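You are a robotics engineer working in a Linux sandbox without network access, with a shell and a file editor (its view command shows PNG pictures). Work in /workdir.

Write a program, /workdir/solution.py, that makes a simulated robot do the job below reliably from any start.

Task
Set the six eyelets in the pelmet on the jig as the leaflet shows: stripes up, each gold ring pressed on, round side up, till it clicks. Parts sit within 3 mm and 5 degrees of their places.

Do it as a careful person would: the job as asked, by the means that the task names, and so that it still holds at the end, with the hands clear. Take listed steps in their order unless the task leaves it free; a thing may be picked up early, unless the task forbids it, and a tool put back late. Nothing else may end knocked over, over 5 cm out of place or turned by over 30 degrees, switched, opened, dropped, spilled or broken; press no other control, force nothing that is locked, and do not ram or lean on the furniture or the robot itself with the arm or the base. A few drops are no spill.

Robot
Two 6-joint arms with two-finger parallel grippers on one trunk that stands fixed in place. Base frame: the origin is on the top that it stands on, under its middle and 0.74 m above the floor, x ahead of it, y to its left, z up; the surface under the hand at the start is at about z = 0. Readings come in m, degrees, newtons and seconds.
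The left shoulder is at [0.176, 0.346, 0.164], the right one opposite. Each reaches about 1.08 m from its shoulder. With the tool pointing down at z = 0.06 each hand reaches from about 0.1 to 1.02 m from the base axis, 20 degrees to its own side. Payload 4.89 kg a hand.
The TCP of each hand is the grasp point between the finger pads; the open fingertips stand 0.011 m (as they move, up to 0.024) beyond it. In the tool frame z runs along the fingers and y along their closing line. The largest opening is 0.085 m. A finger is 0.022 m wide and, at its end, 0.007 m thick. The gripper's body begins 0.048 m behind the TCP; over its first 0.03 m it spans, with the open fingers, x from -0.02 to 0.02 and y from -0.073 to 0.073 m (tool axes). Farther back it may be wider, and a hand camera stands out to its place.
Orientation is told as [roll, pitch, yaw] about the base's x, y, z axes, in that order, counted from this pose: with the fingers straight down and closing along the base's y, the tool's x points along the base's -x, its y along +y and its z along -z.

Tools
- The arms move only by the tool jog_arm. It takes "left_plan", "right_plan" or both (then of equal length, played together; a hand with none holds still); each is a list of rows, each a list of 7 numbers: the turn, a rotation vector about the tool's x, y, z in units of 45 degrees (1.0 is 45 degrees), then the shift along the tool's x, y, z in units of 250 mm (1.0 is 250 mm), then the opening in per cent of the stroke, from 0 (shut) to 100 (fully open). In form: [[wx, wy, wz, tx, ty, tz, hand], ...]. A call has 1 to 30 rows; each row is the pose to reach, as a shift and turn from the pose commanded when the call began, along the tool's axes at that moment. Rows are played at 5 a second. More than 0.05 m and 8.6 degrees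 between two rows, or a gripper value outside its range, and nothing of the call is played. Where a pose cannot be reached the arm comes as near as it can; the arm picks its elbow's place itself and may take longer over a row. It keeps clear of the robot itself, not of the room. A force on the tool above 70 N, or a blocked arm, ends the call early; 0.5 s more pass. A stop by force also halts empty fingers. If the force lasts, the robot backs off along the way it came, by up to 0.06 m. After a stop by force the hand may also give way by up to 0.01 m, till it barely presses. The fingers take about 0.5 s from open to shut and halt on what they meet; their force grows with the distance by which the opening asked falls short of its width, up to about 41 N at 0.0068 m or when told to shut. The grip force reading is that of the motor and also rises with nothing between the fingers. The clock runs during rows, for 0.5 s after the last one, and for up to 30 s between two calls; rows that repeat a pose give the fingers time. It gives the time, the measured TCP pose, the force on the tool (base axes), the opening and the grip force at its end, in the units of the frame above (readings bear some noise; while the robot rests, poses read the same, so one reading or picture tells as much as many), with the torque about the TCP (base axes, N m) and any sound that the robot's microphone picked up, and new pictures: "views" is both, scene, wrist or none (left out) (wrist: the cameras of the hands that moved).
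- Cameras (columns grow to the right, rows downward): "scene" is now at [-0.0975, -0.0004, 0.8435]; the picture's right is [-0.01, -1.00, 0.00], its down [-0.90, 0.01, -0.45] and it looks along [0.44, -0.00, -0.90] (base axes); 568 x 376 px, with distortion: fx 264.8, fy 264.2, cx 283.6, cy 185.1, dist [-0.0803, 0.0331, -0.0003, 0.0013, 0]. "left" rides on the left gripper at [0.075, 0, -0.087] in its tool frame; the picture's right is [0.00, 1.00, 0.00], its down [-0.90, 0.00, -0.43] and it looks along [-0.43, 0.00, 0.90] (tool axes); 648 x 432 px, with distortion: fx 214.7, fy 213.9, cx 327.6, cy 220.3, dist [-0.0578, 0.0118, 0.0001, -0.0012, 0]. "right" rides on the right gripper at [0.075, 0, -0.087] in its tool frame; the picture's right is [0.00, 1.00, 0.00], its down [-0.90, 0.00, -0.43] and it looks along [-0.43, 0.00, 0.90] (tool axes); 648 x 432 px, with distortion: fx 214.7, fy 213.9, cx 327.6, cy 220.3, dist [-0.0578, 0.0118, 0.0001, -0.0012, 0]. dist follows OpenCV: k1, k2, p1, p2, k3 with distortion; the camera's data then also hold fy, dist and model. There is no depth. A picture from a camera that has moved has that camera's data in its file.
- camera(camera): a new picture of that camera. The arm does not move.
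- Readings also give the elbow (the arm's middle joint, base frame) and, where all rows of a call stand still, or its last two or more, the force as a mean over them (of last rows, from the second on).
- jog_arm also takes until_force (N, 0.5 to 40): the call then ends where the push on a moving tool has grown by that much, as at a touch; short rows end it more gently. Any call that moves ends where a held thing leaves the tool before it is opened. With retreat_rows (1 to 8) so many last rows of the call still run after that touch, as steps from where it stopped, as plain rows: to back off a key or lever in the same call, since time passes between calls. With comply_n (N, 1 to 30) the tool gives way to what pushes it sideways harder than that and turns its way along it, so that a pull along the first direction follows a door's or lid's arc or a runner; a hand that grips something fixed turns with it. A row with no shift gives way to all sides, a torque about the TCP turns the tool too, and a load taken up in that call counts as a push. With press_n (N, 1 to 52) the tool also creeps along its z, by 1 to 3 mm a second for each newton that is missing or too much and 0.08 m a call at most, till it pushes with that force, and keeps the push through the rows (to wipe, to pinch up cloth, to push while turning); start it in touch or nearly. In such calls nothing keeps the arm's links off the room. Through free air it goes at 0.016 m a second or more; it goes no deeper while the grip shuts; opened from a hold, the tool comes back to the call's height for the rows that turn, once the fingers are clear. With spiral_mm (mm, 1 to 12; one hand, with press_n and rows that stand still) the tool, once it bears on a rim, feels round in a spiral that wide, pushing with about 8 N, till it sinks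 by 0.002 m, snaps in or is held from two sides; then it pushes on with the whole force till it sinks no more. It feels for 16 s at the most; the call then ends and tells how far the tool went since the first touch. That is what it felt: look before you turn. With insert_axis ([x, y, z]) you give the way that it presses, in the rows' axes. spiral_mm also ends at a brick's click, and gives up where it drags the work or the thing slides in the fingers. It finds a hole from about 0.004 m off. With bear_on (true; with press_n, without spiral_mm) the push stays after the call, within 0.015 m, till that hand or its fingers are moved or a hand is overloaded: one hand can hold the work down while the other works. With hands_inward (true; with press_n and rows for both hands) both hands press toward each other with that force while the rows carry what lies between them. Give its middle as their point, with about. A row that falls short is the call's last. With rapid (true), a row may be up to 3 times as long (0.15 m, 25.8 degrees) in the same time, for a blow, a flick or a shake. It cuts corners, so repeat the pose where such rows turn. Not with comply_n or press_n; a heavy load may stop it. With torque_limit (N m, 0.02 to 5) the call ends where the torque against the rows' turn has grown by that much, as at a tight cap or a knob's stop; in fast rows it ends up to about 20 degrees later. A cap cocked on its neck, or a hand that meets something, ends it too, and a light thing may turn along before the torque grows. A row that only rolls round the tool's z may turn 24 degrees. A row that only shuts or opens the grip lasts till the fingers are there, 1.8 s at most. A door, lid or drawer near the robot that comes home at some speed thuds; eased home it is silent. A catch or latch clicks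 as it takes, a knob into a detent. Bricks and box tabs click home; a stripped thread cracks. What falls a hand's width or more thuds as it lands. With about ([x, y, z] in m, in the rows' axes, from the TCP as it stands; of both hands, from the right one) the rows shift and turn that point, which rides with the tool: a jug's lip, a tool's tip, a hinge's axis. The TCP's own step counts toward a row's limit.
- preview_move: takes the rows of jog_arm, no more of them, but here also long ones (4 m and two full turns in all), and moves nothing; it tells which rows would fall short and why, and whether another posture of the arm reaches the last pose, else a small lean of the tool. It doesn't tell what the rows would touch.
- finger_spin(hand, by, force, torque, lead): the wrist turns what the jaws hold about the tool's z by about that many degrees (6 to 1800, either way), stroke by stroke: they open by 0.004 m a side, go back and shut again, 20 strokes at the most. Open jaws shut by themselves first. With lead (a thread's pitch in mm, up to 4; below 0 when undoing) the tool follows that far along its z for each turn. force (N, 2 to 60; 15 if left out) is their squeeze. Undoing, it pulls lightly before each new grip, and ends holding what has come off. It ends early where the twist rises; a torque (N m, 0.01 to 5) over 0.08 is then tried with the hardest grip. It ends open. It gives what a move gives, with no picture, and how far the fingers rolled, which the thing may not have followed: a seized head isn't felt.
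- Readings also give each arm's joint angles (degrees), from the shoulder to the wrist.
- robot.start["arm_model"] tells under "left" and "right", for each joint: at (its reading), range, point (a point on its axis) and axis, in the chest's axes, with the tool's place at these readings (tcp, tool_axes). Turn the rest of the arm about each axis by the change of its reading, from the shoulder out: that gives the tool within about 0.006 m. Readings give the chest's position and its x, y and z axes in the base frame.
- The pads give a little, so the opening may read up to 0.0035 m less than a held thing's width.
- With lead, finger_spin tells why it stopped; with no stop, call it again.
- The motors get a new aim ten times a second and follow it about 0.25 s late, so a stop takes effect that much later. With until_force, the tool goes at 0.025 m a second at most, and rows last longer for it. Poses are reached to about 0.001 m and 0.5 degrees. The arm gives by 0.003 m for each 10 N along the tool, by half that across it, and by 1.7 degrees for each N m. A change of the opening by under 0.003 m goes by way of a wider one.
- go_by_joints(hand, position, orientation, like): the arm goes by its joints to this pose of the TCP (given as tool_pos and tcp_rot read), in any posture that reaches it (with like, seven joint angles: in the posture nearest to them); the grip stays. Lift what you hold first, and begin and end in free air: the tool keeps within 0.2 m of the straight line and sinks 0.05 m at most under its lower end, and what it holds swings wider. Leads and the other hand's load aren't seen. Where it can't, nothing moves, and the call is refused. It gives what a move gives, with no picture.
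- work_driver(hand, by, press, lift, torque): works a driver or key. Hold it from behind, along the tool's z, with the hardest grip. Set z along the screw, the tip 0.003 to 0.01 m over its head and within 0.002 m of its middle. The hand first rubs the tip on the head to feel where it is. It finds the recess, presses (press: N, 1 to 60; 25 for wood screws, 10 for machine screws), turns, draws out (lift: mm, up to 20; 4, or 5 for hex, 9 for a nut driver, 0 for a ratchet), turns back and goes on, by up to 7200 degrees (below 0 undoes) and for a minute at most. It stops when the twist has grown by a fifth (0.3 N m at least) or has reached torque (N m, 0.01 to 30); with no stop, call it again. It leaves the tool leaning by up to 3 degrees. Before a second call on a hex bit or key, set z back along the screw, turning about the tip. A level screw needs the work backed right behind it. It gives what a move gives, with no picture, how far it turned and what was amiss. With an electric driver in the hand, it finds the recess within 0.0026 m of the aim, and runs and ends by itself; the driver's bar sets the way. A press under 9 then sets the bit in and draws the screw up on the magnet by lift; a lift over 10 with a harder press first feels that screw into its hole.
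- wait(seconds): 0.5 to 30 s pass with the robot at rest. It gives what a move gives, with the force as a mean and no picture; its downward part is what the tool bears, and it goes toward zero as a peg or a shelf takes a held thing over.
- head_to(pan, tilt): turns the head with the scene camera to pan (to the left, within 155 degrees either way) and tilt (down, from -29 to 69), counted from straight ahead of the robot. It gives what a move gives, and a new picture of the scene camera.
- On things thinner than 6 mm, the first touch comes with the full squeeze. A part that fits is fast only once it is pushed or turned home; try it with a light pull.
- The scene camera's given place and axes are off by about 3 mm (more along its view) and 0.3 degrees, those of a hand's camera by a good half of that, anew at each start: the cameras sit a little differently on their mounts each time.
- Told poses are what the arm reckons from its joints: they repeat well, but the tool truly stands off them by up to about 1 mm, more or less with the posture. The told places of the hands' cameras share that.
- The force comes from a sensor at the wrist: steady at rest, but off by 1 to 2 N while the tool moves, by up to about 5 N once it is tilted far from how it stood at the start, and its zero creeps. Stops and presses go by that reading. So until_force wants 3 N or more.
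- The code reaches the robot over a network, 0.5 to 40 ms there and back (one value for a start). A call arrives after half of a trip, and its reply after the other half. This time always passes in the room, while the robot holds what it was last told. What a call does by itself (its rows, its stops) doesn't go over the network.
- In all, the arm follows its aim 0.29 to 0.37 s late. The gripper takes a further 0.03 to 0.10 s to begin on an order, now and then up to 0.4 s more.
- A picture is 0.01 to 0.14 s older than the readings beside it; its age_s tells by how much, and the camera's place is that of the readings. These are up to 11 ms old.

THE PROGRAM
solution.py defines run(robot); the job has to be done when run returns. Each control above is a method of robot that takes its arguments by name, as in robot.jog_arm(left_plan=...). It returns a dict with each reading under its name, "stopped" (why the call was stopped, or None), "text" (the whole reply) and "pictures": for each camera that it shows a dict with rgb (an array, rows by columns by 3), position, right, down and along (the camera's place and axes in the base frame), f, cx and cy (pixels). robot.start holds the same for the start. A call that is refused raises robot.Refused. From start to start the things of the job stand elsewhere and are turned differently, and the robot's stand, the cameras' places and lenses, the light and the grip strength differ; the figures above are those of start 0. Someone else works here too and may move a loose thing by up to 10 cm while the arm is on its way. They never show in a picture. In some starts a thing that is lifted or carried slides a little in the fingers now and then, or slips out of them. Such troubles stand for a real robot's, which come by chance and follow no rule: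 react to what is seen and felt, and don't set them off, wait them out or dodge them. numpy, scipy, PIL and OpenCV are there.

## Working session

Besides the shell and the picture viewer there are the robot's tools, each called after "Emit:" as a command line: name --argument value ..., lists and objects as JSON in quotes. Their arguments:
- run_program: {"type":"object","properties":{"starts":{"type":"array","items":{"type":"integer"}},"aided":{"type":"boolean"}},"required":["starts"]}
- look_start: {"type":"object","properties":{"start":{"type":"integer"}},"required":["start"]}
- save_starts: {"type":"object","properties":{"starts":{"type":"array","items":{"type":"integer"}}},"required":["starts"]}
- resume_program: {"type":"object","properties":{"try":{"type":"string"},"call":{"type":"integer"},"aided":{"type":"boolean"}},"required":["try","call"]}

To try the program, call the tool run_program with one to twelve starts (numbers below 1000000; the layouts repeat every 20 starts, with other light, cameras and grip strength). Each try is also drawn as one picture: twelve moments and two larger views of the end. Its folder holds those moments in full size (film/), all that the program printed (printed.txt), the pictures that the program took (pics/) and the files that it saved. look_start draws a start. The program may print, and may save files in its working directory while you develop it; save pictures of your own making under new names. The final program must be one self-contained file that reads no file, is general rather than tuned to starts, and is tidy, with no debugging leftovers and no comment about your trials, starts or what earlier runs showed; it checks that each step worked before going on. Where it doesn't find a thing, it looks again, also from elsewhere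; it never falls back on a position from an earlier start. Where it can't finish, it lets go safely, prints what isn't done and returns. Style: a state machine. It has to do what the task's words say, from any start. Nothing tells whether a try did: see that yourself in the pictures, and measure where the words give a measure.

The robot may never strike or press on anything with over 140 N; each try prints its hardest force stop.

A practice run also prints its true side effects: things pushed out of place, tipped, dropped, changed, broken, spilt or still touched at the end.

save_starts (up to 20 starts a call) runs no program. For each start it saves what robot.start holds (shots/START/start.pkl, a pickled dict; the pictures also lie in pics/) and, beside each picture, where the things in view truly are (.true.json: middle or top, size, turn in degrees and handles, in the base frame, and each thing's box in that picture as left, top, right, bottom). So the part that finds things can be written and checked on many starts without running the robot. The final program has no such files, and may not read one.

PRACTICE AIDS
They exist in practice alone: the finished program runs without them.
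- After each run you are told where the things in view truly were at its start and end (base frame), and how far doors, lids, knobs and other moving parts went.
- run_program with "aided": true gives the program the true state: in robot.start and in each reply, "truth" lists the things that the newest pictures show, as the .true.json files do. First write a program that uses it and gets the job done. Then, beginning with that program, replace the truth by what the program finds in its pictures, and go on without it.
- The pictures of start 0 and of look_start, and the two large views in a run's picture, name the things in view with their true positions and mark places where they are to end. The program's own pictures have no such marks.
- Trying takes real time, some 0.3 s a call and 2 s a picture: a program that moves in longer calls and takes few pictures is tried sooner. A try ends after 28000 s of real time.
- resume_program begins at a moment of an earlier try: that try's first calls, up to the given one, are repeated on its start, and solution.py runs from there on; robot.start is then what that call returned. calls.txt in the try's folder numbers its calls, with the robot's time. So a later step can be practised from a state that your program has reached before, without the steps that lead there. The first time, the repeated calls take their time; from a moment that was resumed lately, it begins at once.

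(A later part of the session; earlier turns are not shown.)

```bash
cd /workdir; sed -n 1,420p solution.py
```

```text
"""Sets the six eyelets of the pelmet on its jig.

As the leaflet shows: a grey collar into each pocket, the buckram strip over their barrels, the striped pelmet over
that, and a gold ring pressed on to each barrel till it clicks. Everything is found with the hand cameras.
Lengths are in metres and angles in degrees.
"""
import math
from dataclasses import dataclass
from enum import Enum, auto

import cv2
import numpy as np
from scipy import ndimage
from scipy.spatial.transform import Rotation

UP = np.array([0.0, 0.0, 1.0])
HOLE_Y = 0.07 * (np.arange(6) - 2.5)
ROW_ENDS = np.array([[0, HOLE_Y[0], 0], [0, HOLE_Y[-1], 0]])


def unit(v):
    return v / np.linalg.norm(v, axis=-1, keepdims=True)


def turn(rotvec):
    return Rotation.from_rotvec(rotvec).as_matrix()


def rotation_vector(matrix):
    return Rotation.from_matrix(matrix).as_rotvec()


def ramp(x, lo, hi):
    """0 at lo, 1 at hi, linear between them."""
    return np.clip((x - lo) / (hi - lo), 0.0, 1.0)


def tool_axes(roll=0.0, pitch=0.0, yaw=0.0):
    return Rotation.from_euler("xyz", [roll, pitch, yaw], degrees=True).as_matrix() @ np.diag([-1.0, 1.0, -1.0])


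def tip_length(opening):
    """How far the fingertips stand beyond the TCP at this opening."""
    return math.sqrt(0.0575 ** 2 - (opening / 2 - 0.0055) ** 2) - 0.033


@dataclass
class Pose:
    p: np.ndarray
    r: np.ndarray

    def __call__(self, local):
        return np.asarray(local) @ self.r.T + self.p

    def local(self, points):
        return (np.asarray(points) - self.p) @ self.r

    def __matmul__(self, other):
        return Pose(self(other.p), self.r @ other.r)

    def raised(self, height):
        return Pose(self.p + height * UP, self.r)

    def inverse(self):
        return Pose(-self.p @ self.r, self.r.T)

    def apart(self, other):
        """The level distance to another pose."""
        return float(np.linalg.norm((self.p - other.p)[:2]))

    @property
    def yaw(self):
        return math.degrees(math.atan2(-self.r[0, 1], self.r[1, 1]))

    @property
    def tilt(self):
        return math.degrees(math.acos(min(1.0, self.r[2, 2])))


def flat(x, y, z, yaw=0.0):
    return Pose(np.array([x, y, z], float), turn(UP * math.radians(yaw)))


class View:
    """A hand camera's picture: where it was taken, and what each pixel is made of."""

    def __init__(self, picture, tool, opening, mount):
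        self.rgb = cv2.GaussianBlur(np.asarray(picture["rgb"], np.float32), (0, 0), 0.6)
        axes = np.column_stack([picture["right"], picture["down"], picture["along"]])
        self.told = Pose(np.array(picture["position"], float), Rotation.from_matrix(axes).as_matrix())
        self.camera = self.told
        self.tool = tool
        self.focal = np.array([picture["f"], picture.get("fy", picture["f"])])
        self.middle = np.array([picture["cx"], picture["cy"]])
        self.dist = picture.get("dist", (0.0,) * 5)
        self.maps = self.materials()
        self.maps["clear"] = self.clear_of_hand(opening)
        self.camera = self.told @ mount

    def materials(self):
        red, green, blue = np.log(self.rgb + 4).transpose(2, 0, 1)
        r, b = red - green, green - blue
        mat = (r < -0.1) & (b > 0.12)
        if mat.sum() > 5000:
            r, b = r - np.median(r[mat]) - 0.22, b - np.median(b[mat]) + 0.26
        light = self.rgb.mean(2)
        glare = np.percentile(light, 97)
        warm = ramp(r + 0.3 * ramp(light, 0.5 * glare, 0.8 * glare), -0.03, 0.28)
        neutral = ramp(b, -0.02, 0.04) * ramp(b, 0.32, 0.22) * ramp(r, -0.08, 0.0) * ramp(r, 0.42, 0.3)
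        maps = {
            "blue": ramp(b, 0.05, -0.02),
            "wood": ramp(b, 0.16, 0.26) * ramp(b, 0.7, 0.55) * ramp(r, 0.0, 0.1) * ramp(r, 0.6, 0.45),
            "gold": np.maximum(ramp(b - 0.7 * r, 0.24, 0.38), ramp(b - 1.3 * r, 0.08, 0.16)) * ramp(r, -0.06, 0.02),
            "red": ramp(r - b, 0.15, 0.4),
            "grey": neutral * ramp(light, 0.95 * glare, 0.8 * glare),
            "white": neutral * ramp(light, 0.45 * glare, 0.6 * glare),
            "light": light,
            "yellowness": np.clip(b - r, -0.1, 0.45) * warm,
            "any": np.ones_like(light),
        }
        maps["cloth"] = np.clip(maps["red"] + maps["white"], 0, 1)
        return {name: m.astype(np.float32) for name, m in maps.items()}

    def clear_of_hand(self, opening):
        """1 where the hand does not hide the view."""
        half, tip = opening / 2 - 0.001, tip_length(opening)
        sections = [(0.0115, half, half + 0.009, tip), (0.0115, half, half + 0.010, tip - 0.030),
                    (0.0115, half, half + 0.028, tip - 0.040), (0.017, 0.008, 0.064, -0.075),
                    (0.020, -0.020, 0.020, -0.052), (0.030, -0.030, 0.030, -0.080)]
        clear = np.ones(self.rgb.shape[:2], np.float32)
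        for first in (0, 1, 2, 4):
            for side in (-1, 1):
                corners = [(sx * x, side * y, z) for x, y0, y1, z in sections[first:first + 2]
                           for sx in (-1, 1) for y in (y0, y1)]
                cv2.fillConvexPoly(clear, cv2.convexHull(self.project(self.tool(corners)).astype(np.int32)), 0)
        return clear

    def project(self, points):
        local = self.camera.local(points)
        xy = np.clip(local[..., :2] / np.maximum(local[..., 2:], 1e-3), -2.2, 2.2)
        x, y = xy[..., 0], xy[..., 1]
        k1, k2, p1, p2, k3 = self.dist
        r2 = x * x + y * y
        gain = 1 + r2 * (k1 + r2 * (k2 + r2 * k3))
        bent = np.stack([x * gain + 2 * p1 * x * y + p2 * (r2 + 2 * x * x),
                         y * gain + 2 * p2 * x * y + p1 * (r2 + 2 * y * y)], -1)
        return (bent * self.focal + self.middle).astype(np.float32)

    def at(self, name, pixels):
        image = self.rgb if name == "rgb" else self.maps[name]
        return cv2.remap(image, pixels, None, cv2.INTER_LINEAR)


@dataclass
class Edge:
    """Points on a part's outline, in the part's frame."""
    points: np.ndarray      # point, height on the wall, xyz
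    normals: np.ndarray     # away from the material
    inside: str = None      # what the material looks like (None: unlike what lies beyond)
    outside: str = None     # what lies beyond it (None: unlike the material)
    signal: str = "rgb"     # the picture in which the step is located


def round_edge(profile, centres=((0.0, 0.0),), hole=False, count=48, **looks):
    angle = np.linspace(0, 2 * np.pi, count, endpoint=False)
    out = np.stack([np.cos(angle), np.sin(angle), 0 * angle], 1)
    wall = np.stack([out * radius + UP * z for radius, z in profile], 1)
    points = np.concatenate([wall + [x, y, 0] for x, y in centres])
    return Edge(points, np.tile(-out if hole else out, (len(centres), 1)), **looks)


def straight_edge(start, end, count, **looks):
    """The material lies to the left of the way from start to end."""
    points = np.linspace(start, end, count + 2)[1:-1]
    normal = unit(np.cross(np.subtract(end, start), UP))
    return Edge(points[:, None], np.tile(normal, (count, 1)), **looks)


def trace(view, edge, pose, span):
    """Look across the edge, up to span, for the step in the picture.

    Gives the points in sight, the way across, how far off the step lies, how sure it is, and a pixel's size.
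    """
    walls, normals = pose(edge.points), edge.normals @ pose.r.T
    sight = walls[:, 0] - view.camera.p
    across = unit(np.cross(sight, np.cross(pose.r[:, 2], normals)))
    across *= np.sign(np.sum(across * normals, 1, keepdims=True))
    points = walls[np.arange(len(walls)), np.einsum("nkj,nj->nk", walls, across).argmax(1)]
    pixel = 1e-4 / np.maximum(np.linalg.norm(view.project(points + 1e-4 * across) - view.project(points), axis=1), 0.01)
    reach = int(np.clip(2 * span / np.median(pixel), 3, 40))
    steps = np.arange(-reach - 4, reach + 5) * 0.5
    pixels = view.project(points[:, None] + (steps * pixel[:, None])[..., None] * across[:, None])
    inside = view.at(edge.inside, pixels) if edge.inside else 1 - view.at(edge.outside, pixels)
    outside = view.at(edge.outside, pixels) if edge.outside else 1 - inside
    signal = view.at(edge.signal, pixels)
    fall = signal[:, 2:-6] - signal[:, 6:-2]
    step = np.linalg.norm(fall, axis=2) if edge.signal == "rgb" else np.maximum(fall, 0)
    gate = inside[:, :-8] * outside[:, 8:]
    rows = np.arange(len(points))
    best = np.clip((step * gate).argmax(1), 1, 2 * reach - 1)
    for _ in range(2):
        best = np.clip(best + np.argmax([step[rows, best + k] for k in (-1, 0, 1)], 0) - 1, 1, 2 * reach - 1)
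    before, peak, after = (step[rows, best + k] for k in (-1, 0, 1))
    fine = np.clip(0.5 * (before - after) / np.minimum(before - 2 * peak + after, -1e-6), -0.5, 0.5)
    offset = (best + fine - reach) * 0.5 * pixel
    sure = gate[rows, best] * (peak >= np.maximum(before, after)) * ramp(peak, 0, np.median(peak) / 2 + 1e-6)
    seen = view.at("clear", pixels)[:, reach:reach + 9].min(1) > 0.99
    return points[seen], across[seen], offset[seen], sure[seen], pixel[seen]


@dataclass
class Match:
    pose: Pose
    support: float      # share of the outline in sight that lies on steps in the pictures
    seen: float         # share of the outline that is in sight


def fit(views, edges, guess, slack, span=0.003, calibrate=False):
    """Move the guess until the edges lie on those in the views.

    slack: how far it may be off in x, y, z (m) and about these axes (degrees).
    With calibrate, the camera's place on its mount is found too.
    """
    stiffness = 1 / np.array([*slack[:3], *np.radians(slack[3:]), *[0.002] * 3, *[0.004] * 3]) ** 2
    state, pose = np.zeros(12), guess
    free = 12 if calibrate else 6
    for reach in (span, span, span / 2, span / 3, 0.0, 0.0):
        rows, misses, sures = [], [], []
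        for view in views:
            for edge in edges:
                points, across, offset, sure, pixel = trace(view, edge, pose, reach)
                cam = view.camera
                row = np.hstack([across, np.cross(points - pose.p, across),
                                 -across @ cam.r, -np.cross(points - cam.p, across) @ cam.r])
                rows.append(row[:, :free] / pixel[:, None])
                misses.append(offset / pixel)
                sures.append(sure)
        rows, misses, sures = np.concatenate(rows), np.concatenate(misses), np.concatenate(sures)
        change = np.zeros(free)
        for scale in (3.0, 1.5, 0.8, 0.5, 0.5):
            weight = sures / (1 + ((misses - rows @ change) / scale) ** 2)
            change = np.linalg.solve((rows.T * weight) @ rows + np.diag(stiffness[:free]),
                                     (rows.T * weight) @ misses - (stiffness * state)[:free])
        state[:free] += change
        pose = Pose(guess.p + state[:3], turn(state[3:6]) @ guess.r)
        if calibrate:
            for view in views:
                view.camera = view.told @ Pose(state[6:9], turn(state[9:]))
    good = (sures > 0.25) & (np.abs(misses - rows @ change) < 0.9)
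    total = len(views) * sum(len(edge.points) for edge in edges)
    return Match(pose, good.sum() / max(len(good), 1), len(good) / total)


@dataclass
class Shape:
    """How a thing looks. Its frame lies in the middle of its underside; for a row of holes, on that row."""
    name: str
    edges: list
    material: str
    face: object        # (x, y, margin) -> whether that point lies on its top face, grown by the margin
    face_z: float
    radius: float
    yaws: tuple = (0.0,)


def annulus(inner, outer):
    return lambda x, y, margin: (np.hypot(x, y) < outer + margin) & (np.hypot(x, y) > inner - margin)


def holed_plate(near, far, half_length, hole):
    def face(x, y, margin):
        to_hole = np.hypot(x[..., None], y[..., None] - HOLE_Y).min(-1)
        return (x > near - margin) & (x < far + margin) & (abs(y) < half_length + margin) & (to_hole > hole - margin)
    return face


def border(corners, z, counts, **looks):
    return [straight_edge((*a, z), (*b, z), count, **looks) for a, b, count in zip(corners, corners[1:], counts)]


def scallops(z):
    angle = np.radians(np.linspace(-50, 50, 11))
    arc = np.stack([-0.063 - 0.025 * np.cos(angle), 0.035 * np.sin(angle), z + 0 * angle], 1)
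    normals = unit(np.stack([-np.cos(angle) / 0.025, np.sin(angle) / 0.035, 0 * angle], 1))
    points = np.concatenate([arc + [0, y, 0] for y in HOLE_Y])
    return Edge(points[:, None], np.tile(normals, (6, 1)), inside="cloth")


ROW = [(0.0, y) for y in HOLE_Y]
ANY_YAW = tuple(np.arange(-45.0, 46.0, 2.5))
POCKET_WALL = [(0.02285, 0.005), (0.0226, 0.0)]
POCKET = [round_edge(POCKET_WALL, hole=True, outside="wood")]
JIG = Shape("jig", [round_edge(POCKET_WALL, ROW, hole=True, count=36, outside="wood")],
            "blue", holed_plate(-0.035, 0.035, 0.23, 0.023), 0.005, 0.25, ANY_YAW)
BORE = dict(hole=True, inside="any", outside="any", signal="light")
BARREL = [round_edge([(0.01215, 0.0175)], **BORE)]
BARRELS = [round_edge([(0.01215, 0.0175)], ROW, count=36, **BORE)]
FLANGE_WALL = [(0.02225, 0.0), (0.02225, 0.0063)]
FLANGE = [round_edge(FLANGE_WALL, inside="grey", outside="any")]
COLLAR = Shape("collar", [round_edge(FLANGE_WALL, inside="grey"), *BARREL], "grey", annulus(0.014, 0.022), 0.008, 0.035)
GOLD = dict(inside="gold", outside="any", signal="yellowness")
RING = Shape("ring", [round_edge([(0.0215, 0.0), (0.0218, 0.004), (0.0214, 0.007)], **GOLD),
                      round_edge([(0.0163, 0.0), (0.0155, 0.004), (0.0155, 0.007)], hole=True, **GOLD)],
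             "gold", annulus(0.0155, 0.022), 0.005, 0.035)
SET_RINGS = [round_edge([(0.0215, 0.013), (0.0218, 0.017), (0.0214, 0.020)], ROW, count=36, **GOLD)]
STRIP = Shape("strip", [round_edge([(0.0157, 0.002), (0.0157, 0.001)], ROW, hole=True, count=30, inside="white"),
                        *border([(0.03, -0.208), (0.03, 0.208), (-0.03, 0.208), (-0.03, -0.208), (0.03, -0.208)],
                                0.0015, (50, 15, 50, 15), inside="white")],
              "white", holed_plate(-0.03, 0.03, 0.208, 0.0155), 0.002, 0.23, ANY_YAW)
PELMET = Shape("pelmet", [round_edge([(0.0155, 0.003), (0.0155, 0.002)], ROW, hole=True, count=30, inside="cloth"),
                          *border([(-0.06, -0.21), (0.033, -0.21), (0.033, 0.21), (-0.06, 0.21)],
                                  0.0025, (15, 60, 15), inside="cloth"), scallops(0.0025)],
               "stripes", holed_plate(-0.08, 0.033, 0.21, 0.0155), 0.003, 0.245, ANY_YAW)

CELL = 0.003
BENCH = np.stack(np.meshgrid(np.arange(0.06, 0.66, CELL), np.arange(-0.72, 0.72, CELL), indexing="ij"), -1)


def search(view, shape, heights, least=0.3):
    """Poses on the bench at which the view looks like the shape, best first."""
    n = int(shape.radius / CELL)
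    x, y = np.mgrid[-n:n + 1, -n:n + 1] * CELL
    layers = []
    for z in heights:
        pixels = view.project(np.dstack([BENCH, np.full(BENCH.shape[:2], z + shape.face_z)]))
        looks = view.at("red" if shape.material == "stripes" else shape.material, pixels)
        if shape.material == "stripes":
            looks = cv2.morphologyEx(looks, cv2.MORPH_CLOSE, np.ones((4, 4), np.uint8))
        layers.append(looks * view.at("clear", pixels))
    scores, labels = [], []
    for yaw in shape.yaws:
        c, s = math.cos(math.radians(yaw)), math.sin(math.radians(yaw))
        on, fringe, around = (shape.face(c * x + s * y, c * y - s * x, margin) for margin in (-0.001, 0.002, 0.012))
        around &= ~fringe
        kernel = (on / on.sum() - around / around.sum()).astype(np.float32)
        for z, layer in zip(heights, layers):
            scores.append(cv2.filter2D(layer, -1, kernel, borderType=cv2.BORDER_CONSTANT))
            labels.append((z, yaw))
    best, which = np.max(scores, 0), np.argmax(scores, 0)
    peaks = np.argwhere((best == ndimage.maximum_filter(best, 11)) & (best > least))
    peaks = sorted(map(tuple, peaks), key=lambda cell: -best[cell])
    return [flat(*BENCH[cell], *labels[which[cell]]) for cell in peaks]


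def along_sight(view, pose, z):
    """The pose slid along the line of sight to this height."""
    sight = pose.p - view.camera.p
    return Pose(view.camera.p + sight * (z - view.camera.p[2]) / sight[2], pose.r)


def fit_round(views, shape, guess):
    """A collar or a ring near the guess. It is taken to be tilted only where that fits clearly better."""
    def best(matches):
        return max(matches, key=lambda match: match.support)

    view, rim = views[-1], shape.edges[:1] if shape is COLLAR else shape.edges
    level, tilted = (0.01, 0.01, 0.005, 0.1, 0.1, 0.01), (0.01, 0.01, 0.006, 10, 10, 0.01)
    rims = [fit(views, rim, along_sight(view, flat(*guess.p), z), level, 0.005) for z in (0.004, 0.021, 0.034)]
    match = best(fit(views, shape.edges, rim.pose, level, 0.001) for rim in rims)
    if match.support > (0.8 if shape is COLLAR else 0.68):
        return match
    seeds = [guess, match.pose] + [along_sight(view, flat(*guess.p), z) @ flat(0, 0, shape.face_z, azimuth)
                                   @ Pose(np.zeros(3), turn([tilt, 0, 0])) @ flat(0, 0, -shape.face_z)
                                   for z, tilt in ((0.012, 0.6), (0.03, 0.25)) for azimuth in range(0, 360, 45)]
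    leaning = best(fit(views, shape.edges, seed, tilted, 0.004) for seed in seeds)
    leaning = fit(views, shape.edges, leaning.pose, tilted, 0.002)
    return leaning if leaning.support > max(match.support + 0.12, 0.6 if len(views) > 1 else 0.75) else match


def find_round(view, shape, least=0.65):
    """The collars or rings that the view shows, with at least this support."""
    found = []
    for guess in search(view, shape, (0.003, 0.027), least=0.45)[:14]:
        match = fit_round([view], shape, guess)
        pose = match.pose if match.pose.p[2] > 0 else along_sight(view, match.pose, 0.0)
        if match.support > least and match.seen > 0.6 and -0.006 < match.pose.p[2] < 0.055:
            if all(pose.apart(other) > 0.01 for other in found):
                found.append(pose)
    return found


def refind_jig(view, jig):
    """The jig by its pockets, barrels or rings, if it has been pushed from this pose; else that pose."""
    guesses = [jig @ flat(x, y, 0) for x in (0, -0.006, 0.006) for y in (0, -0.006, 0.006, -0.012, 0.012)]
    guesses += [flat(*pose.p[:2], jig.p[2], pose.yaw) for shape, z in ((JIG, 0.0), (STRIP, 0.008), (PELMET, 0.01))
                for pose in search(view, shape, (jig.p[2] + z,))[:1]]
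    slack = (0.01, 0.01, 0.0001, 0.01, 0.01, 2)
    match = max((fit([view], edges, guess, slack, 0.005) for edges in (JIG.edges, BARRELS, SET_RINGS)
                 for guess in guesses), key=lambda match: match.support * match.seen)
    moved = np.abs(match.pose(ROW_ENDS) - jig(ROW_ENDS)).max() > 0.0015
    return match.pose if moved and match.support > 0.4 else jig


def ridge(view, ring):
    """How strongly the light varies across a ring's band: its round side shines along a ridge, its flat side not."""
    band = round_edge([(radius, 0.0065) for radius in np.linspace(0.0165, 0.021, 10)])
    light = view.at("light", view.project(ring(band.points)))
    return float(np.median(light.std(1) / light.mean(1)))


def find_row(view, shape, heights):
    """The jig, strip or pelmet, if the view shows it."""
    slack = (0.01, 0.01, 0.01, 5, 6, 3)
    tries = [fit([view], shape.edges, guess @ Pose(np.zeros(3), turn([0, pitch, 0])), slack, 0.006)
             for guess in search(view, shape, heights)[:3] for pitch in (0.0, -0.35, 0.35)]
    tries = [match for match in tries if match.support > 0.5 and match.seen > 0.6]
    if not tries:
        return None
    best = max(tries, key=lambda match: match.support * match.seen - 0.003 * match.pose.tilt)
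    return fit([view], shape.edges, best.pose, slack).pose


class Setback(Exception):
    """A step did not work; it is begun again."""


class Hand:
    """One arm. Its rows are reckoned from the measured pose."""

    def __init__(self, robot, side, readings):
```

```bash
cd /workdir; sed -n 420,780p solution.py
```

```text
    def __init__(self, robot, side, readings):
        self.robot, self.side, self.readings = robot, side, readings
        self.sign = 1 if side == "left" else -1
        self.base = np.add(readings["arm_model"][side]["point"][0], readings["chest position"])
        self.opening = self.width
        self.mount = flat(0, 0, 0)
        self.clicked = False    # a ring was heard to snap on
        self.popped = False     # one was heard to come off

    @property
    def pose(self):
        return Pose(np.array(self.readings[self.side + "_tool_pos"], float),
                    tool_axes(*self.readings[self.side + "_tcp_rot"]))

    @property
    def width(self):
        return self.readings[self.side + "_grip_width"]

    @property
    def holds(self):
        """Whether something keeps the fingers apart."""
        return self.width > self.opening + 0.0015

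    def rows(self, poses, step=0.04, swing=8.0):
        rows, start, back = [], flat(0, 0, 0), self.pose.inverse()
        for pose in poses:
            end = back @ pose
            twist = rotation_vector(start.r.T @ end.r)
            count = math.ceil(max(np.linalg.norm(end.p - start.p) / step, np.degrees(np.linalg.norm(twist)) / swing, 1))
            for share in np.arange(1, count + 1) / count:
                rows.append([*(rotation_vector(start.r @ turn(twist * share)) / (math.pi / 4)).tolist(),
                             *((start.p + (end.p - start.p) * share) / 0.25).tolist(),
                             float(min(100.0, 100 * self.opening / STROKE))])
            start = end
        return rows

    def play(self, rows, **options):
        reply = self.robot.jog_arm(**{self.side + "_plan": rows}, **options)
        self.readings.update(reply)
        heard = " ".join(line for line in reply["text"].splitlines() if line.startswith("heard"))
        self.clicked = (self.clicked or "snap" in heard or "click" in heard) and "pop" not in heard
        self.popped |= "pop" in heard
        return reply

    def reaches(self, *poses):
        text = self.robot.preview_move(**{self.side + "_plan": self.rows(poses, 4.0, 360.0)})["text"]
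        return "fall short" not in text

    def go(self, *poses, opening=None, rest=0, **options):
        """Move through free air."""
        if opening is not None:
            self.opening = opening
        if len(poses) > 1 and len(self.rows(poses)) + rest > 30:
            self.go(*poses[:-1])
            poses = poses[-1:]
        rows = self.rows(poses)
        reply = self.play(rows + rows[-1:] * min(rest, 30 - len(rows)), **options)
        if reply["stopped"]:
            raise Setback(f"the {self.side} hand was stopped: {reply['stopped']}")
        if np.linalg.norm(self.pose.p - poses[-1].p) > 0.012:
            raise Setback(f"the {self.side} hand fell short")
        return reply

    def look(self, *poses, opening=None):
        """Move, come to rest and take a picture."""
        reply = self.go(*(poses or [self.pose]), opening=opening, rest=2, views="wrist")
        return View(reply["pictures"][self.side], self.pose, self.width, self.mount)

    def feel(self, *poses, force=4.0, step=0.003):
        """Move slowly till the tool bears on something; tells whether it did."""
        way = sum(np.linalg.norm(b.p - a.p) for a, b in zip([self.pose, *poses], poses))
        return bool(self.play(self.rows(poses, max(step, way / 24)), until_force=force)["stopped"])

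    def grip(self, opening):
        self.opening = opening
        self.play(self.rows([self.pose] * 2))

    def withdraw(self):
        """Rise clear of the bench: straight up, or else on a slant that the arm can take."""
        pose = self.pose
        rise = max(0.005, 0.11 - pose.p[2])
        outward = 0.07 * unit((pose.p - self.base) * [1, 1, 0])
        shifts = [np.zeros(3)] + [flat(0, 0, 0, angle)(outward) for angle in (0, 60, -60, 120, -120, 180)]
        ways = [(pose.raised(min(rise, first)), Pose(pose.p + rise * UP + shift, pose.r))
                for first in (0.02, 0.005, 0.0) for shift in shifts]
        self.go(*next((way for way in ways if self.reaches(*way)), ways[0]))

    def bring(self, held, goal, exact):
        """Bring the held thing down to the goal; exact: in its turn too.

        The arm ignores very small orders, so each correction rides on a step downward.
        """
        for gain, height in ((1.0, 0.004), (0.6, 0.002), (0.4, 0.0)):
            now = self.pose @ held
            twist = rotation_vector(goal.r @ now.r.T) * exact
            place = np.append((now.p + gain * (goal.p - now.p))[:2], goal.p[2] + height)
            self.go(Pose(place, turn(gain * twist) @ now.r) @ held.inverse())


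@dataclass
class Round:
    """How a collar or a ring is handled."""
    shape: Shape
    outline: list       # the edges by which it is measured in the fingers
    side: str           # the hand that it lies nearer to
    width: float        # across which it is gripped
    opening: float
    pinch_z: float      # the pads' lowest corner over its underside
    entry_z: float      # its underside over the pocket's floor, as it begins to go in
    seat_z: float       # the same when it is home
    push: float         # N


@dataclass
class Sheet:
    """How the strip or the pelmet is handled."""
    shape: Shape
    side: str
    seat_z: float


COLLARS = Round(COLLAR, FLANGE, "left", 0.0295, 0.039, 0.0088, 0.005, 0.0, 4.0)
RINGS = Round(RING, RING.edges, "right", 0.044, 0.056, 0.0015, 0.0185, 0.013, 8.0)
SHEETS = Sheet(STRIP, "left", 0.008), Sheet(PELMET, "right", 0.010)

STROKE = 0.085
JIG_Z = 0.020           # the pockets' floor over the bench
BARREL_Z = 0.0185       # a collar's height
RING_HEIGHT = 0.008
SQUEEZE = 0.011         # closing by so much more than a part's width gives the full grip
TRAVEL_Z = 0.048        # clears all that lies on the bench
BEHIND_JIG = 0.15       # so far from the pockets, toward the robot, the bench is free
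BRIDGE = 0.039          # of a sheet between two holes, by which it is gripped
BRIDGE_OPEN, BRIDGE_SHUT = 0.054, 0.0355
BRIDGE_BITE = 0.0035    # the fingertips reach so far below the sheet
TRIES = 12


def stance(x, y, z, lean=0.0, heading=0.0):
    """A tool pose; with a lean, the wrist stands out from the fingertips toward the heading."""
    return Pose(np.array([x, y, z], float), tool_axes(0.0, lean, heading))


def pinch(part, lean, heading):
    """The tool's pose in the frame of the collar or ring that it grips."""
    axes = tool_axes(0.0, lean, heading)
    beyond = 0.011 * (1 - min(lean, 30) / 39)
    corner = flat(0, 0, part.pinch_z, heading)([beyond, 0, 0])
    return Pose(corner + 0.011 * axes[:, 0] - tip_length(part.width) * axes[:, 2], axes)


def upright(pose):
    """The pose of a round thing, with no turn about its own axis and no tilt that is too slight to be sure of."""
    axis = np.cross(UP, pose.r[:, 2])
    return Pose(pose.p, turn(unit(axis) * math.radians(pose.tilt)) if pose.tilt > 3.5 else np.eye(3))


def clear_of_room(tool):
    """Whether hand, camera and wrist keep off the side walls, the leaflet and all that lies on the bench."""
    body = tool([[x, y, -0.048] for x in (-0.02, 0.02) for y in (-0.073, 0.073)] + [[0.1, 0, -0.07]])
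    return body[:, 2].min() > 0.03 and all(abs(y) < 0.58 and (abs(y) > 0.35 or x < 0.44 + 0.3 * z)
                                           for x, y, z in tool([[0, 0, -0.07], [0, 0, -0.15], [0, 0, -0.23]]))


class State(Enum):
    MAKE_ROOM = auto()
    FIND_JIG = auto()
    CHECK_JIG = auto()
    NEXT_STEP = auto()
    CHECK_POCKET = auto()
    CHECK_BARREL = auto()
    FIND_PART = auto()
    PICK_PART = auto()
    SET_PART = auto()
    PRESS_RING = auto()
    CHECK_ROW = auto()
    CHECK_SHEET = auto()
    FIND_SHEET = auto()
    PICK_SHEET = auto()
    LAY_SHEET = auto()
    SLIDE_SHEET = auto()
    RECOVER = auto()
    LEAVE = auto()
    END = auto()


class Job:
    """The state machine: each state is the method of its name, which returns the next state."""

    def __init__(self, robot):
        readings = dict(robot.start)
        self.hands = {side: Hand(robot, side, readings) for side in ("left", "right")}
        self.hand = self.hands["left"]
        self.steps = ([(COLLARS, hole) for hole in (0, 1, 2, 3, 4, 5, None)] + [(sheet, None) for sheet in SHEETS]
                      + [(RINGS, hole) for hole in (5, 4, 3, 2, 1, 0, None)])
        self.jig = {}           # per hand, as that hand's camera measures it
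        self.view = None        # the newest picture of the hand at work
        self.goal = None        # the pocket's floor, or the row of them, where the part in hand belongs
        self.found = None       # where that part lies
        self.held = None        # its pose in the tool's frame
        self.spare = None       # the tool's pose over a free place to put it down
        self.put_down = 0       # how often that was needed
        self.others = []        # where its fellows lie
        self.failed = []        # where the fingers closed in vain; there they feel deeper next time
        self.lean, self.heading = 30.0, 0.0
        self.shine = 0.18       # the strongest ridge of light seen on a ring
        self.pressed = set()    # the holes whose ring has clicked
        self.tries = {}

    def run(self):
        state = State.MAKE_ROOM
        while state is not State.END:
            try:
                state = getattr(self, state.name.lower())()
            except (Setback, self.hand.robot.Refused) as setback:
                print(f"{self.describe(self.step)}: {setback}")
                if state is State.LEAVE:
                    break
                state = State.RECOVER if self.attempt("setback") <= 2 * TRIES else State.LEAVE
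        if self.steps:
            print("Not done:", ", ".join(map(self.describe, self.steps)))

    # Helpers

    @property
    def step(self):
        return self.steps[0] if self.steps else None

    @property
    def part(self):
        return self.step[0]

    @staticmethod
    def describe(step):
        if step is None:
            return "leaving"
        part, hole = step
        if hole is not None:
            return f"{part.shape.name} {hole + 1}"
        return part.shape.name if isinstance(part, Sheet) else f"check of the {part.shape.name}s"

    def attempt(self, what):
        """Count one more attempt at this within the current step."""
        self.tries[self.describe(self.step), what] = self.count(what) + 1
        return self.count(what)

    def count(self, what):
        return self.tries.get((self.describe(self.step), what), 0)

    def look(self, *poses, opening=None):
        self.view = self.hand.look(*poses, opening=opening)
        return self.view

    def park(self, hand):
        place = stance(0.40, 0.40 * hand.sign, 0.22)
        if np.linalg.norm(hand.pose.p - place.p) > 0.01:
            hand.go(hand.pose.raised(max(0.0, 0.12 - hand.pose.p[2])), place)

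    def use(self, side):
        if self.hand.side != side:
            self.park(self.hand)
            self.hand, self.view = self.hands[side], None

    def site(self, hole):
        return Pose(self.jig[self.hand.side]([0, HOLE_Y[hole], 0]), np.eye(3))

    def over(self, place, grasp):
        """The tool's pose for the grasp, raised till the fingertips clear everything."""
        return (place @ grasp).raised(max(TRAVEL_Z - place.p[2] - self.part.pinch_z, 0.022) + 0.004)

    def look_at_site(self):
        self.use(self.part.side)
        site = self.site(self.step[1])
        return site, self.look(self.over(site.raised(self.part.seat_z), pinch(self.part, 30, -30 * self.hand.sign)),
                               opening=0.06)

    def look_at_row(self):
        return self.look(self.jig[self.hand.side] @ stance(0.05, 0, 0.09, 30), opening=STROKE)

    def step_done(self):
        self.steps.pop(0)
        self.failed = []
        return State.NEXT_STEP

    def let_go(self):
        """Put down what the hand still holds, open it and rise."""
        hand, spare = self.hand, self.spare
        hand.grip(hand.opening)
        if self.held is not None and hand.holds:
            self.spare = None
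            self.put_down += 1
            if spare:
                height = max(TRAVEL_Z + 0.01 - (hand.pose @ self.held).p[2], 0.005)
                hand.go(hand.pose.raised(height), Pose(np.append(spare.p[:2], hand.pose.p[2] + height), spare.r))
            hand.feel(hand.pose.raised(-(hand.pose @ self.held).p[2] - 0.002))
        self.held = None
        if hand.holds:
            hand.grip(hand.width + 0.014)
        hand.withdraw()

    # Getting ready

    def make_room(self):
        for hand in (self.hands["right"], self.hands["left"]):
            x, y, z = hand.pose.p
            hand.go(stance(min(x, 0.40), y, max(z, 0.29)))
            self.park(hand)
        return State.FIND_JIG

    def find_jig(self):
        """Find the jig with each hand, and from several views of it how the camera sits on that hand."""
        for side in ("right", "left"):
            if side in self.jig:
                continue
            self.use(side)
            sign = self.hand.sign
            for place in (stance(0.33, 0, 0.12, 30), stance(0.33, 0.1 * sign, 0.2, 30), stance(0.38, 0, 0.2, 15)):
                jig = find_row(self.look(place, opening=STROKE), JIG, (JIG_Z,))
                if jig:
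                    break
            else:
                raise Setback("the jig is not in sight")
            jig = flat(*along_sight(self.view, jig, JIG_Z).p, jig.yaw)
            views = [self.view] + [self.look(jig @ place) for place in (
                stance(0.03, 0.08 * sign, 0.06, 30, -30 * sign), stance(0.0, -0.04 * sign, 0.075, 10, -70 * sign),
                stance(0.0, 0.04 * sign, 0.075, 0, 70 * sign), stance(0.0, 0.0, 0.075))]
            match = fit(views, JIG.edges, jig, (0.01, 0.01, 0.0003, 0.01, 0.01, 3), 0.005, calibrate=True)
            if match.support < 0.6:
                raise Setback("the views of the jig do not agree")
            self.jig[side] = match.pose
            self.hand.mount = self.view.told.inverse() @ self.view.camera
        return State.NEXT_STEP

    def doubt_jig(self):
        """A pocket or barrel is not seen in its place: whether to check the jig, which is done once for each fetch."""
        return self.attempt(("doubt", self.count("fetch"))) == 1

    def check_jig(self):
        jig = self.jig[self.hand.side]
        shift = refind_jig(self.look_at_row(), jig) @ jig.inverse()
        self.jig = {side: shift @ pose for side, pose in self.jig.items()}
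        return State.NEXT_STEP

    def next_step(self):
        if len(self.jig) < 2:
            return State.FIND_JIG
        if not self.steps:
            return State.LEAVE
        if isinstance(self.part, Sheet):
            return State.CHECK_SHEET
        if self.step[1] is None:
            return State.CHECK_ROW
        return State.CHECK_POCKET if self.part is COLLARS else State.CHECK_BARREL

    # Collars and rings

    @staticmethod
    def collar_in(view, site):
        """Whether a collar sits down in this pocket."""
        collar = fit([view], COLLAR.edges, site, (0.003, 0.003, 0.003, 8, 8, 0.01), 0.004)
        return (collar.support > 0.75 and along_sight(view, collar.pose, site.p[2]).apart(site) < 0.0025
```

```bash
cd /workdir; sed -n 780,1117p solution.py
```

```text
        return (collar.support > 0.75 and along_sight(view, collar.pose, site.p[2]).apart(site) < 0.0025
                and collar.pose.tilt < 3 and collar.pose.p[2] < site.p[2] + 0.0015)

    def check_pocket(self):
        site, view = self.look_at_site()
        if self.collar_in(view, site):
            return self.step_done()
        pocket = fit([view], POCKET, site, (0.002, 0.002, 0.0001, 0.01, 0.01, 0.01), 0.002)
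        if pocket.support <= 0.75 and self.doubt_jig():
            return State.CHECK_JIG
        self.goal = pocket.pose if pocket.support > 0.75 else site
        return State.FIND_PART

    @staticmethod
    def ring_on(view, site):
        """Whether a ring lies round this barrel."""
        seat = site.raised(RINGS.seat_z)
        ring = fit([view], RING.edges, seat, (0.003, 0.003, 0.002, 0.1, 0.1, 0.01), 0.004)
        return ring.support > 0.6 and along_sight(view, ring.pose, seat.p[2]).apart(site) < 0.003

    def check_barrel(self):
        site, view = self.look_at_site()
        seen, heard = self.ring_on(view, site), self.step[1] in self.pressed
        if seen and heard:
            return self.step_done()
        barrel = fit([view], BARREL, site, (0.002, 0.002, 0.0001, 0.01, 0.01, 0.01), 0.002)
        in_place = barrel.support > 0.7 and barrel.pose.apart(site) < 0.002
        if not in_place and self.doubt_jig():
            return State.CHECK_JIG
        self.goal = barrel.pose if in_place else site
        return State.PRESS_RING if seen or heard else State.FIND_PART

    def loose_parts(self, view, least=0.65):
        self.others = find_round(view, self.part.shape, least)
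        taken = [self.site(hole).raised(self.part.seat_z) for hole in range(6) if hole != self.step[1]]
        return [pose for pose in self.others
                if all(along_sight(view, pose, site.p[2]).apart(site) > 0.009 for site in taken)]

    def find_part(self):
        """Take a part that has come down on or behind the jig first, or else the nearest from the tray."""
        if self.attempt("fetch") > TRIES:
            return State.LEAVE
        sign, jig = self.hand.sign, self.jig[self.hand.side]
        loose = [pose for pose in self.loose_parts(self.view) if pose.p[2] > 0.014 or jig.local(pose.p)[0] < -0.11]
        lookouts = [stance(0.34, 0.34 * sign, 0.11, 30), stance(0.33, 0.0, 0.14, 30),
                    stance(0.46, 0.40 * sign, 0.16, 20), stance(0.33, 0.50 * sign, 0.13, 30),
                    stance(0.30, 0.20 * sign, 0.12, 35, -30 * sign), stance(0.38, 0.12 * sign, 0.16, 10),
                    stance(0.38, -0.10 * sign, 0.16, 10), stance(0.30, -0.12 * sign, 0.12, 35, -30 * sign)]
        while not loose and lookouts:
            loose = self.loose_parts(self.look(lookouts.pop(0)))
        if not loose:
            raise Setback("none is in sight")
        self.found = upright(min(loose, key=self.goal.apart))
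        return State.PICK_PART

    def choose_grasp(self):
        """The way to grip that suits the arm best and keeps the fingers off what lies beside the part."""
        hand, part, jig = self.hand, self.part, self.jig[self.hand.side]
        away = self.found.p - hand.base
        natural = float(np.clip(math.degrees(math.atan2(away[1], away[0])), -40, 40))
        easiest = tool_axes(0.0, 30, natural)
        others = [other.p for other in self.others if other.apart(self.found) > 0.01]
        choices = []
        for lean in (30, 40, 15, 0, 50):
            for heading in natural + np.arange(-90, 91, 15):
                grasp = pinch(part, lean, heading)
                tool = self.found @ grasp
                if abs(heading) > 95 or not clear_of_room(tool):
                    continue
                tips = tool([[x, side * (part.opening / 2 + y), tip_length(part.opening)]
                             for x in (-0.011, 0.0, 0.011) for y in (0.0, 0.008) for side in (-1, 1)])
                crowded = sum(max(0.0, part.width / 2 + 0.003 - np.linalg.norm((tips - p)[:, :2], axis=1).min())
                              for p in others)
                x, y, z = jig.local(tips).T
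                top = np.where(x > 0.032, 0.018, np.where(x > -0.037, 0.004, -0.001))
                crowded += 0.002 * np.sum((x > -0.098) & (x < 0.048) & (abs(y) < 0.234) & (z < top))
                tried = self.count((lean, round(heading / 30)))
                awkward = abs(lean - 30) + np.degrees(np.linalg.norm(rotation_vector(easiest.T @ tool.r)))
                choices.append((awkward + 2e4 * crowded + 70 * tried, lean, heading, grasp))
        for _, lean, heading, grasp in sorted(choices, key=lambda choice: choice[0])[:12]:
            if hand.reaches(self.over(self.found, grasp), self.found @ grasp):
                self.lean, self.heading = lean, heading
                return grasp
        raise Setback("it is out of reach")

    def hover(self):
        """Stand over the part till it is seen there as it was before; gives the grasp. A tilt takes two views."""
        part, earlier = self.part, self.view
        for _ in range(5):
            grasp, before = self.choose_grasp(), self.found
            view = self.look(self.over(before, grasp), opening=part.width + 0.021)
            self.found = upright(fit_round([earlier, view], part.shape, before).pose)
            if not self.found.tilt:
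                loose = self.loose_parts(view, 0.5)
                if not loose:
                    raise self.missed("it is no longer where it was seen")
                self.found = upright(min(loose, key=before.apart))
            if self.found.apart(before) > 0.006:
                earlier = view
            elif self.found.r[:, 2] @ before.r[:, 2] > math.cos(math.radians(12)):
                return grasp
        raise self.missed("it does not lie still")

    def pick_part(self):
        hand, part = self.hand, self.part
        grasp = self.hover()
        if part is RINGS and not self.round_side_up():
            raise self.missed("it lies round side down")
        tool = self.found @ grasp
        hand.opening = part.opening
        deeper = 0.004 * (sum(self.found.apart(place) < 0.008 for place in self.failed) % 4)
        if hand.feel(tool.raised(0.02), tool.raised(-deeper), force=5.0, step=0.005):
            if hand.pose.p[2] > tool.p[2] + 0.0035:
                raise self.missed("the fingers met something on the way down")
            hand.go(hand.pose.raised(0.0018))
            self.found = self.found.raised(min(0.0, hand.pose.p[2] - tool.p[2]))
        held = hand.pose.inverse() @ self.found
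        hand.grip(part.width - SQUEEZE)
        if abs(hand.width - part.width) > 0.003:
            hand.grip(part.opening)
            self.failed.append(self.found)
            raise self.missed("the fingers did not close on it")
        self.held = Pose(held.p * [1, 0, 1], held.r)
        aside = 0.06 * (self.put_down % 3) * hand.sign
        self.spare = self.jig[hand.side] @ stance(-BEHIND_JIG, aside, 0, self.lean, -30 * hand.sign)
        return State.SET_PART

    def round_side_up(self):
        shine = ridge(self.view, self.found)
        self.shine = max(self.shine, shine)
        return shine > 0.45 * self.shine

    def missed(self, why):
        """The setback of a grasp that failed; another one is preferred from now on."""
        self.attempt((self.lean, round(self.heading / 30)))
        return Setback(why)

    def see_held(self, *poses):
        """Move, then measure how the collar or ring sits in the fingers."""
        hand, part = self.hand, self.part
        view = self.look(*poses)
        guess = hand.pose @ self.held
        matches = [fit([view], part.outline, guess.raised(-sunk), (0.004, 0.004, 0.003, 0.3, 0.3, 0.01), 0.005)
                   for sunk in (-0.003, 0.0, 0.003, 0.006)]
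        match = max(matches, key=lambda match: match.support - 20 * abs(match.pose.p[2] - guess.p[2]))
        if abs(hand.width - part.width) > 0.003 or match.support < 0.45:
            raise Setback("it is no longer in the fingers")
        self.held = hand.pose.inverse() @ match.pose

    def set_part(self):
        hand, part = self.hand, self.part
        lifted = hand.pose.raised(max(TRAVEL_Z - self.found.p[2], 0.008))
        axes = tool_axes(0.0, self.lean, -30 * hand.sign)
        above = Pose(np.append(self.goal.p[:2], max(TRAVEL_Z, self.found.p[2] + 0.008)) - axes @ self.held.p, axes)
        hand.clicked = False
        self.see_held(lifted, above)
        for dither in ((0, 0), (0.0007, 0), (-0.0007, 0), (0, 0.0007), (0, -0.0007)):
            goal = self.goal @ flat(*dither, 0)
            hand.bring(self.held, goal.raised(part.entry_z + 0.0025), exact=False)
            hand.feel(hand.pose.raised(part.seat_z - part.entry_z - 0.015), force=part.push)
            left = (hand.pose @ self.held).p[2] - goal.p[2] - part.seat_z
            if hand.clicked or left < 0.0028 or abs(hand.width - part.width) > 0.003:
                break
            self.see_held(hand.pose.raised(0.006))
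        else:
            raise Setback("it does not go in")
        if part is RINGS and not hand.clicked and abs(hand.width - part.width) < 0.003:
            hand.feel(hand.pose.raised(-0.008), force=15.0, step=0.002)
        hand.grip(part.opening)
        self.held = None
        hand.go(hand.pose.raised(0.025))
        if part is RINGS and hand.clicked:
            self.pressed.add(self.step[1])
        return State.NEXT_STEP

    def press_ring(self):
        """Press on the ring with both fingertips; how deep they get tells whether it is home."""
        hand, hole, opening = self.hand, self.step[1], 0.031
        presses = self.attempt("press")
        if presses > TRIES:
            return State.LEAVE
        heading = (0, -45, 45)[presses % 3] * hand.sign
        home = self.goal @ stance(0, 0, RINGS.seat_z + RING_HEIGHT + tip_length(opening), 0, heading)
        hand.go(home.raised(0.02), opening=opening)
        hand.bring(flat(0, 0, 0), home.raised(0.010), exact=False)
        hand.clicked = False
        touched = hand.feel(home.raised(-0.014), force=min(30.0, 10.0 + 5 * presses), step=0.002)
        hand.go(hand.pose.raised(0.006))
        touched = touched and hand.feel(hand.pose.raised(-0.012), step=0.002)
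        high = hand.pose.p[2] - home.p[2]
        hand.go(hand.pose.raised(0.025))
        if hand.clicked or (touched and abs(high) < 0.0013):
            self.pressed.add(hole)
            return self.step_done()
        if touched and 0 < high < 0.003:
            raise Setback("it does not click")
        self.pressed.discard(hole)
        return State.FIND_PART

    def check_row(self):
        """Look along the finished row; each place that is in doubt is seen to again, and after a pop all of them."""
        part = self.part
        self.use(part.side)
        if self.hand.popped:
            self.hand.popped = False
            self.pressed.clear()
            self.steps[:0] = [(part, hole) for hole in range(6)]
            return State.NEXT_STEP
        view = self.look_at_row()
        in_place = self.collar_in if part is COLLARS else self.ring_on
        self.steps[1:1] = [(part, hole) for hole in range(6) if not in_place(view, self.site(hole))]
        return self.step_done()

    # The strip and the pelmet

    def lies_home(self, view, sheet):
        jig = self.jig[self.hand.side]
        match = fit([view], sheet.shape.edges[1:], jig.raised(sheet.seat_z), (0.003, 0.003, 0.004, 1, 0.1, 1), 0.004)
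        ends = jig.local(match.pose(ROW_ENDS))
        return (match.support > 0.55 and ends[:, 2].max() < sheet.seat_z + 0.0035
                and np.abs(ends - ROW_ENDS)[:, :2].max() < 0.003)

    def check_sheet(self):
        self.use(self.part.side)
        jig = self.jig[self.hand.side]
        view = self.look(jig @ stance(0, 0, 0.085), opening=BRIDGE_OPEN)
        if self.lies_home(view, self.part):
            return self.step_done()
        row = fit([view], BARRELS, jig, (0.002, 0.002, 0.0003, 0.01, 0.01, 0.5), 0.002)
        if row.support <= 0.6 and self.doubt_jig():
            return State.CHECK_JIG
        self.goal = row.pose if row.support > 0.6 else jig
        return State.FIND_SHEET

    def find_sheet(self):
        if self.attempt("fetch") > 2 * TRIES:
            return State.LEAVE
        sign = self.hand.sign
        lookouts = [stance(0.39, 0.25 * sign, 0.15), stance(0.30, 0.05 * sign, 0.17), stance(0.37, 0.0, 0.10),
                    stance(0.42, 0.36 * sign, 0.22, 10), stance(0.37, 0.12 * sign, 0.22, 10),
                    stance(0.34, 0.30 * sign, 0.20, 25)]
        self.found = find_row(self.view, self.part.shape, (0.03, 0.04))
        if self.found and self.on_barrels():
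            return State.SLIDE_SHEET
        for place in lookouts:
            self.found = find_row(self.look(place), self.part.shape, (0.002, 0.024, 0.04))
            if self.found:
                return State.SLIDE_SHEET if self.on_barrels() else State.PICK_SHEET
        raise Setback("it is not in sight")

    def on_barrels(self):
        """Whether the sheet lies where barrels or the fence would be in the way of fingers in its holes."""
        x, y, z = self.goal.local(self.found.p)
        return -0.03 < x < 0.056 and abs(y) < 0.2 and z > 0.006

    def pick_sheet(self):
        """Put a finger into each of two holes and close them lightly on the bridge between."""
        hand, shape = self.hand, self.part.shape
        bridge = (0.0, 0.07, -0.07)[self.count("blocked") % 3] * hand.sign
        grasp = stance(0, bridge, tip_length(BRIDGE) - BRIDGE_BITE)
        for _ in range(5):
            before = self.found
            self.found = find_row(self.look((before @ grasp).raised(0.04)), shape, (before.p[2],))
            if not self.found:
                raise Setback("it is no longer where it was seen")
            if self.found.tilt < 2:
                self.found = flat(*self.found.p, self.found.yaw)
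            if self.found.apart(before) < 0.003 and abs(self.found.yaw - before.yaw) < 1:
                break
        else:
            raise Setback("it does not lie still")
        tool = self.found @ grasp
        hand.bring(flat(0, 0, 0), tool @ flat(0, 0, -0.012), exact=True)
        blocked = hand.feel(hand.pose @ flat(0, 0, hand.pose.local(tool.p)[2]))
        if not blocked:
            tool = hand.pose
            hand.grip(BRIDGE_SHUT)
        if blocked or hand.pose.p[2] > tool.p[2] + 0.0013:
            self.attempt("blocked")
            raise Setback("something is in the way of the fingers")
        if not hand.holds or hand.width > BRIDGE + 0.003:
            raise Setback("the fingers did not close on it")
        self.held = tool.inverse() @ self.found
        self.spare = self.found @ grasp if self.found.tilt < 2 else None
        return State.LAY_SHEET

    def lay_sheet(self):
        """Carry the sheet beside the jig and then across, hold its holes just over the barrels, and let it settle."""
        hand, shape = self.hand, self.part.shape
        height = max(TRAVEL_Z + 0.004, self.found.p[2] + 0.012 + 0.09 * math.sin(math.radians(self.found.tilt)))
        above = self.goal.raised(height - self.goal.p[2])
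        beside = above @ flat(min(self.goal.local(self.found.p)[0], 0.15), 0, 0)
        ways = [hand.pose.raised(height - self.found.p[2]), beside @ self.held.inverse(), above @ self.held.inverse()]
        for _ in range(4):
            view = self.look(*ways)
            guess = hand.pose @ self.held
            match = fit([view], shape.edges, guess, (0.005, 0.003, 0.004, 3, 2, 3), 0.006)
            if match.support < 0.45 or not hand.holds:
                raise Setback("it is no longer in the fingers")
            self.held = hand.pose.inverse() @ match.pose
            if not ways and np.abs(match.pose(ROW_ENDS) - self.goal(ROW_ENDS))[:, :2].max() < 0.0008:
                break
            hand.bring(self.held, self.goal.raised(BARREL_Z + BRIDGE_BITE + 0.003), exact=True)
            ways = []
        hand.feel(hand.pose.raised(-0.007))
        hand.grip(BRIDGE_OPEN)
        self.held = None
        hand.go(hand.pose.raised(0.03))
        return State.NEXT_STEP

    def slide_sheet(self):
        """The sheet has come down on top of the barrels: slide it under two fingertips till it drops over them."""
        hand, opening = self.hand, 0.063
        sheet = flat(*self.found.p[:2], self.goal.p[2] + BARREL_Z, self.found.yaw)
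        touch = sheet @ stance(0, 0.035 * hand.sign, tip_length(opening) + 0.002)
        hand.go(touch.raised(0.03), touch.raised(0.012), opening=opening)
        if hand.feel(touch.raised(-0.004)):
            home = flat(*self.goal.p[:2], sheet.p[2], self.goal.yaw)
            start, end = hand.pose, home @ sheet.inverse() @ hand.pose
            beyond = Pose(end.p + 0.0015 * unit(end.p - start.p), end.r)
            hand.play(hand.rows([start] * 3 + [beyond] * 2, 0.003)[:30], press_n=6)
        hand.play(hand.rows([hand.pose.raised(0.03)]))
        return State.NEXT_STEP

    # The end

    def recover(self):
        self.let_go()
        return State.NEXT_STEP

    def leave(self):
        self.let_go()
        self.park(self.hand)
        return State.END


def run(robot):
    Job(robot).run()
```

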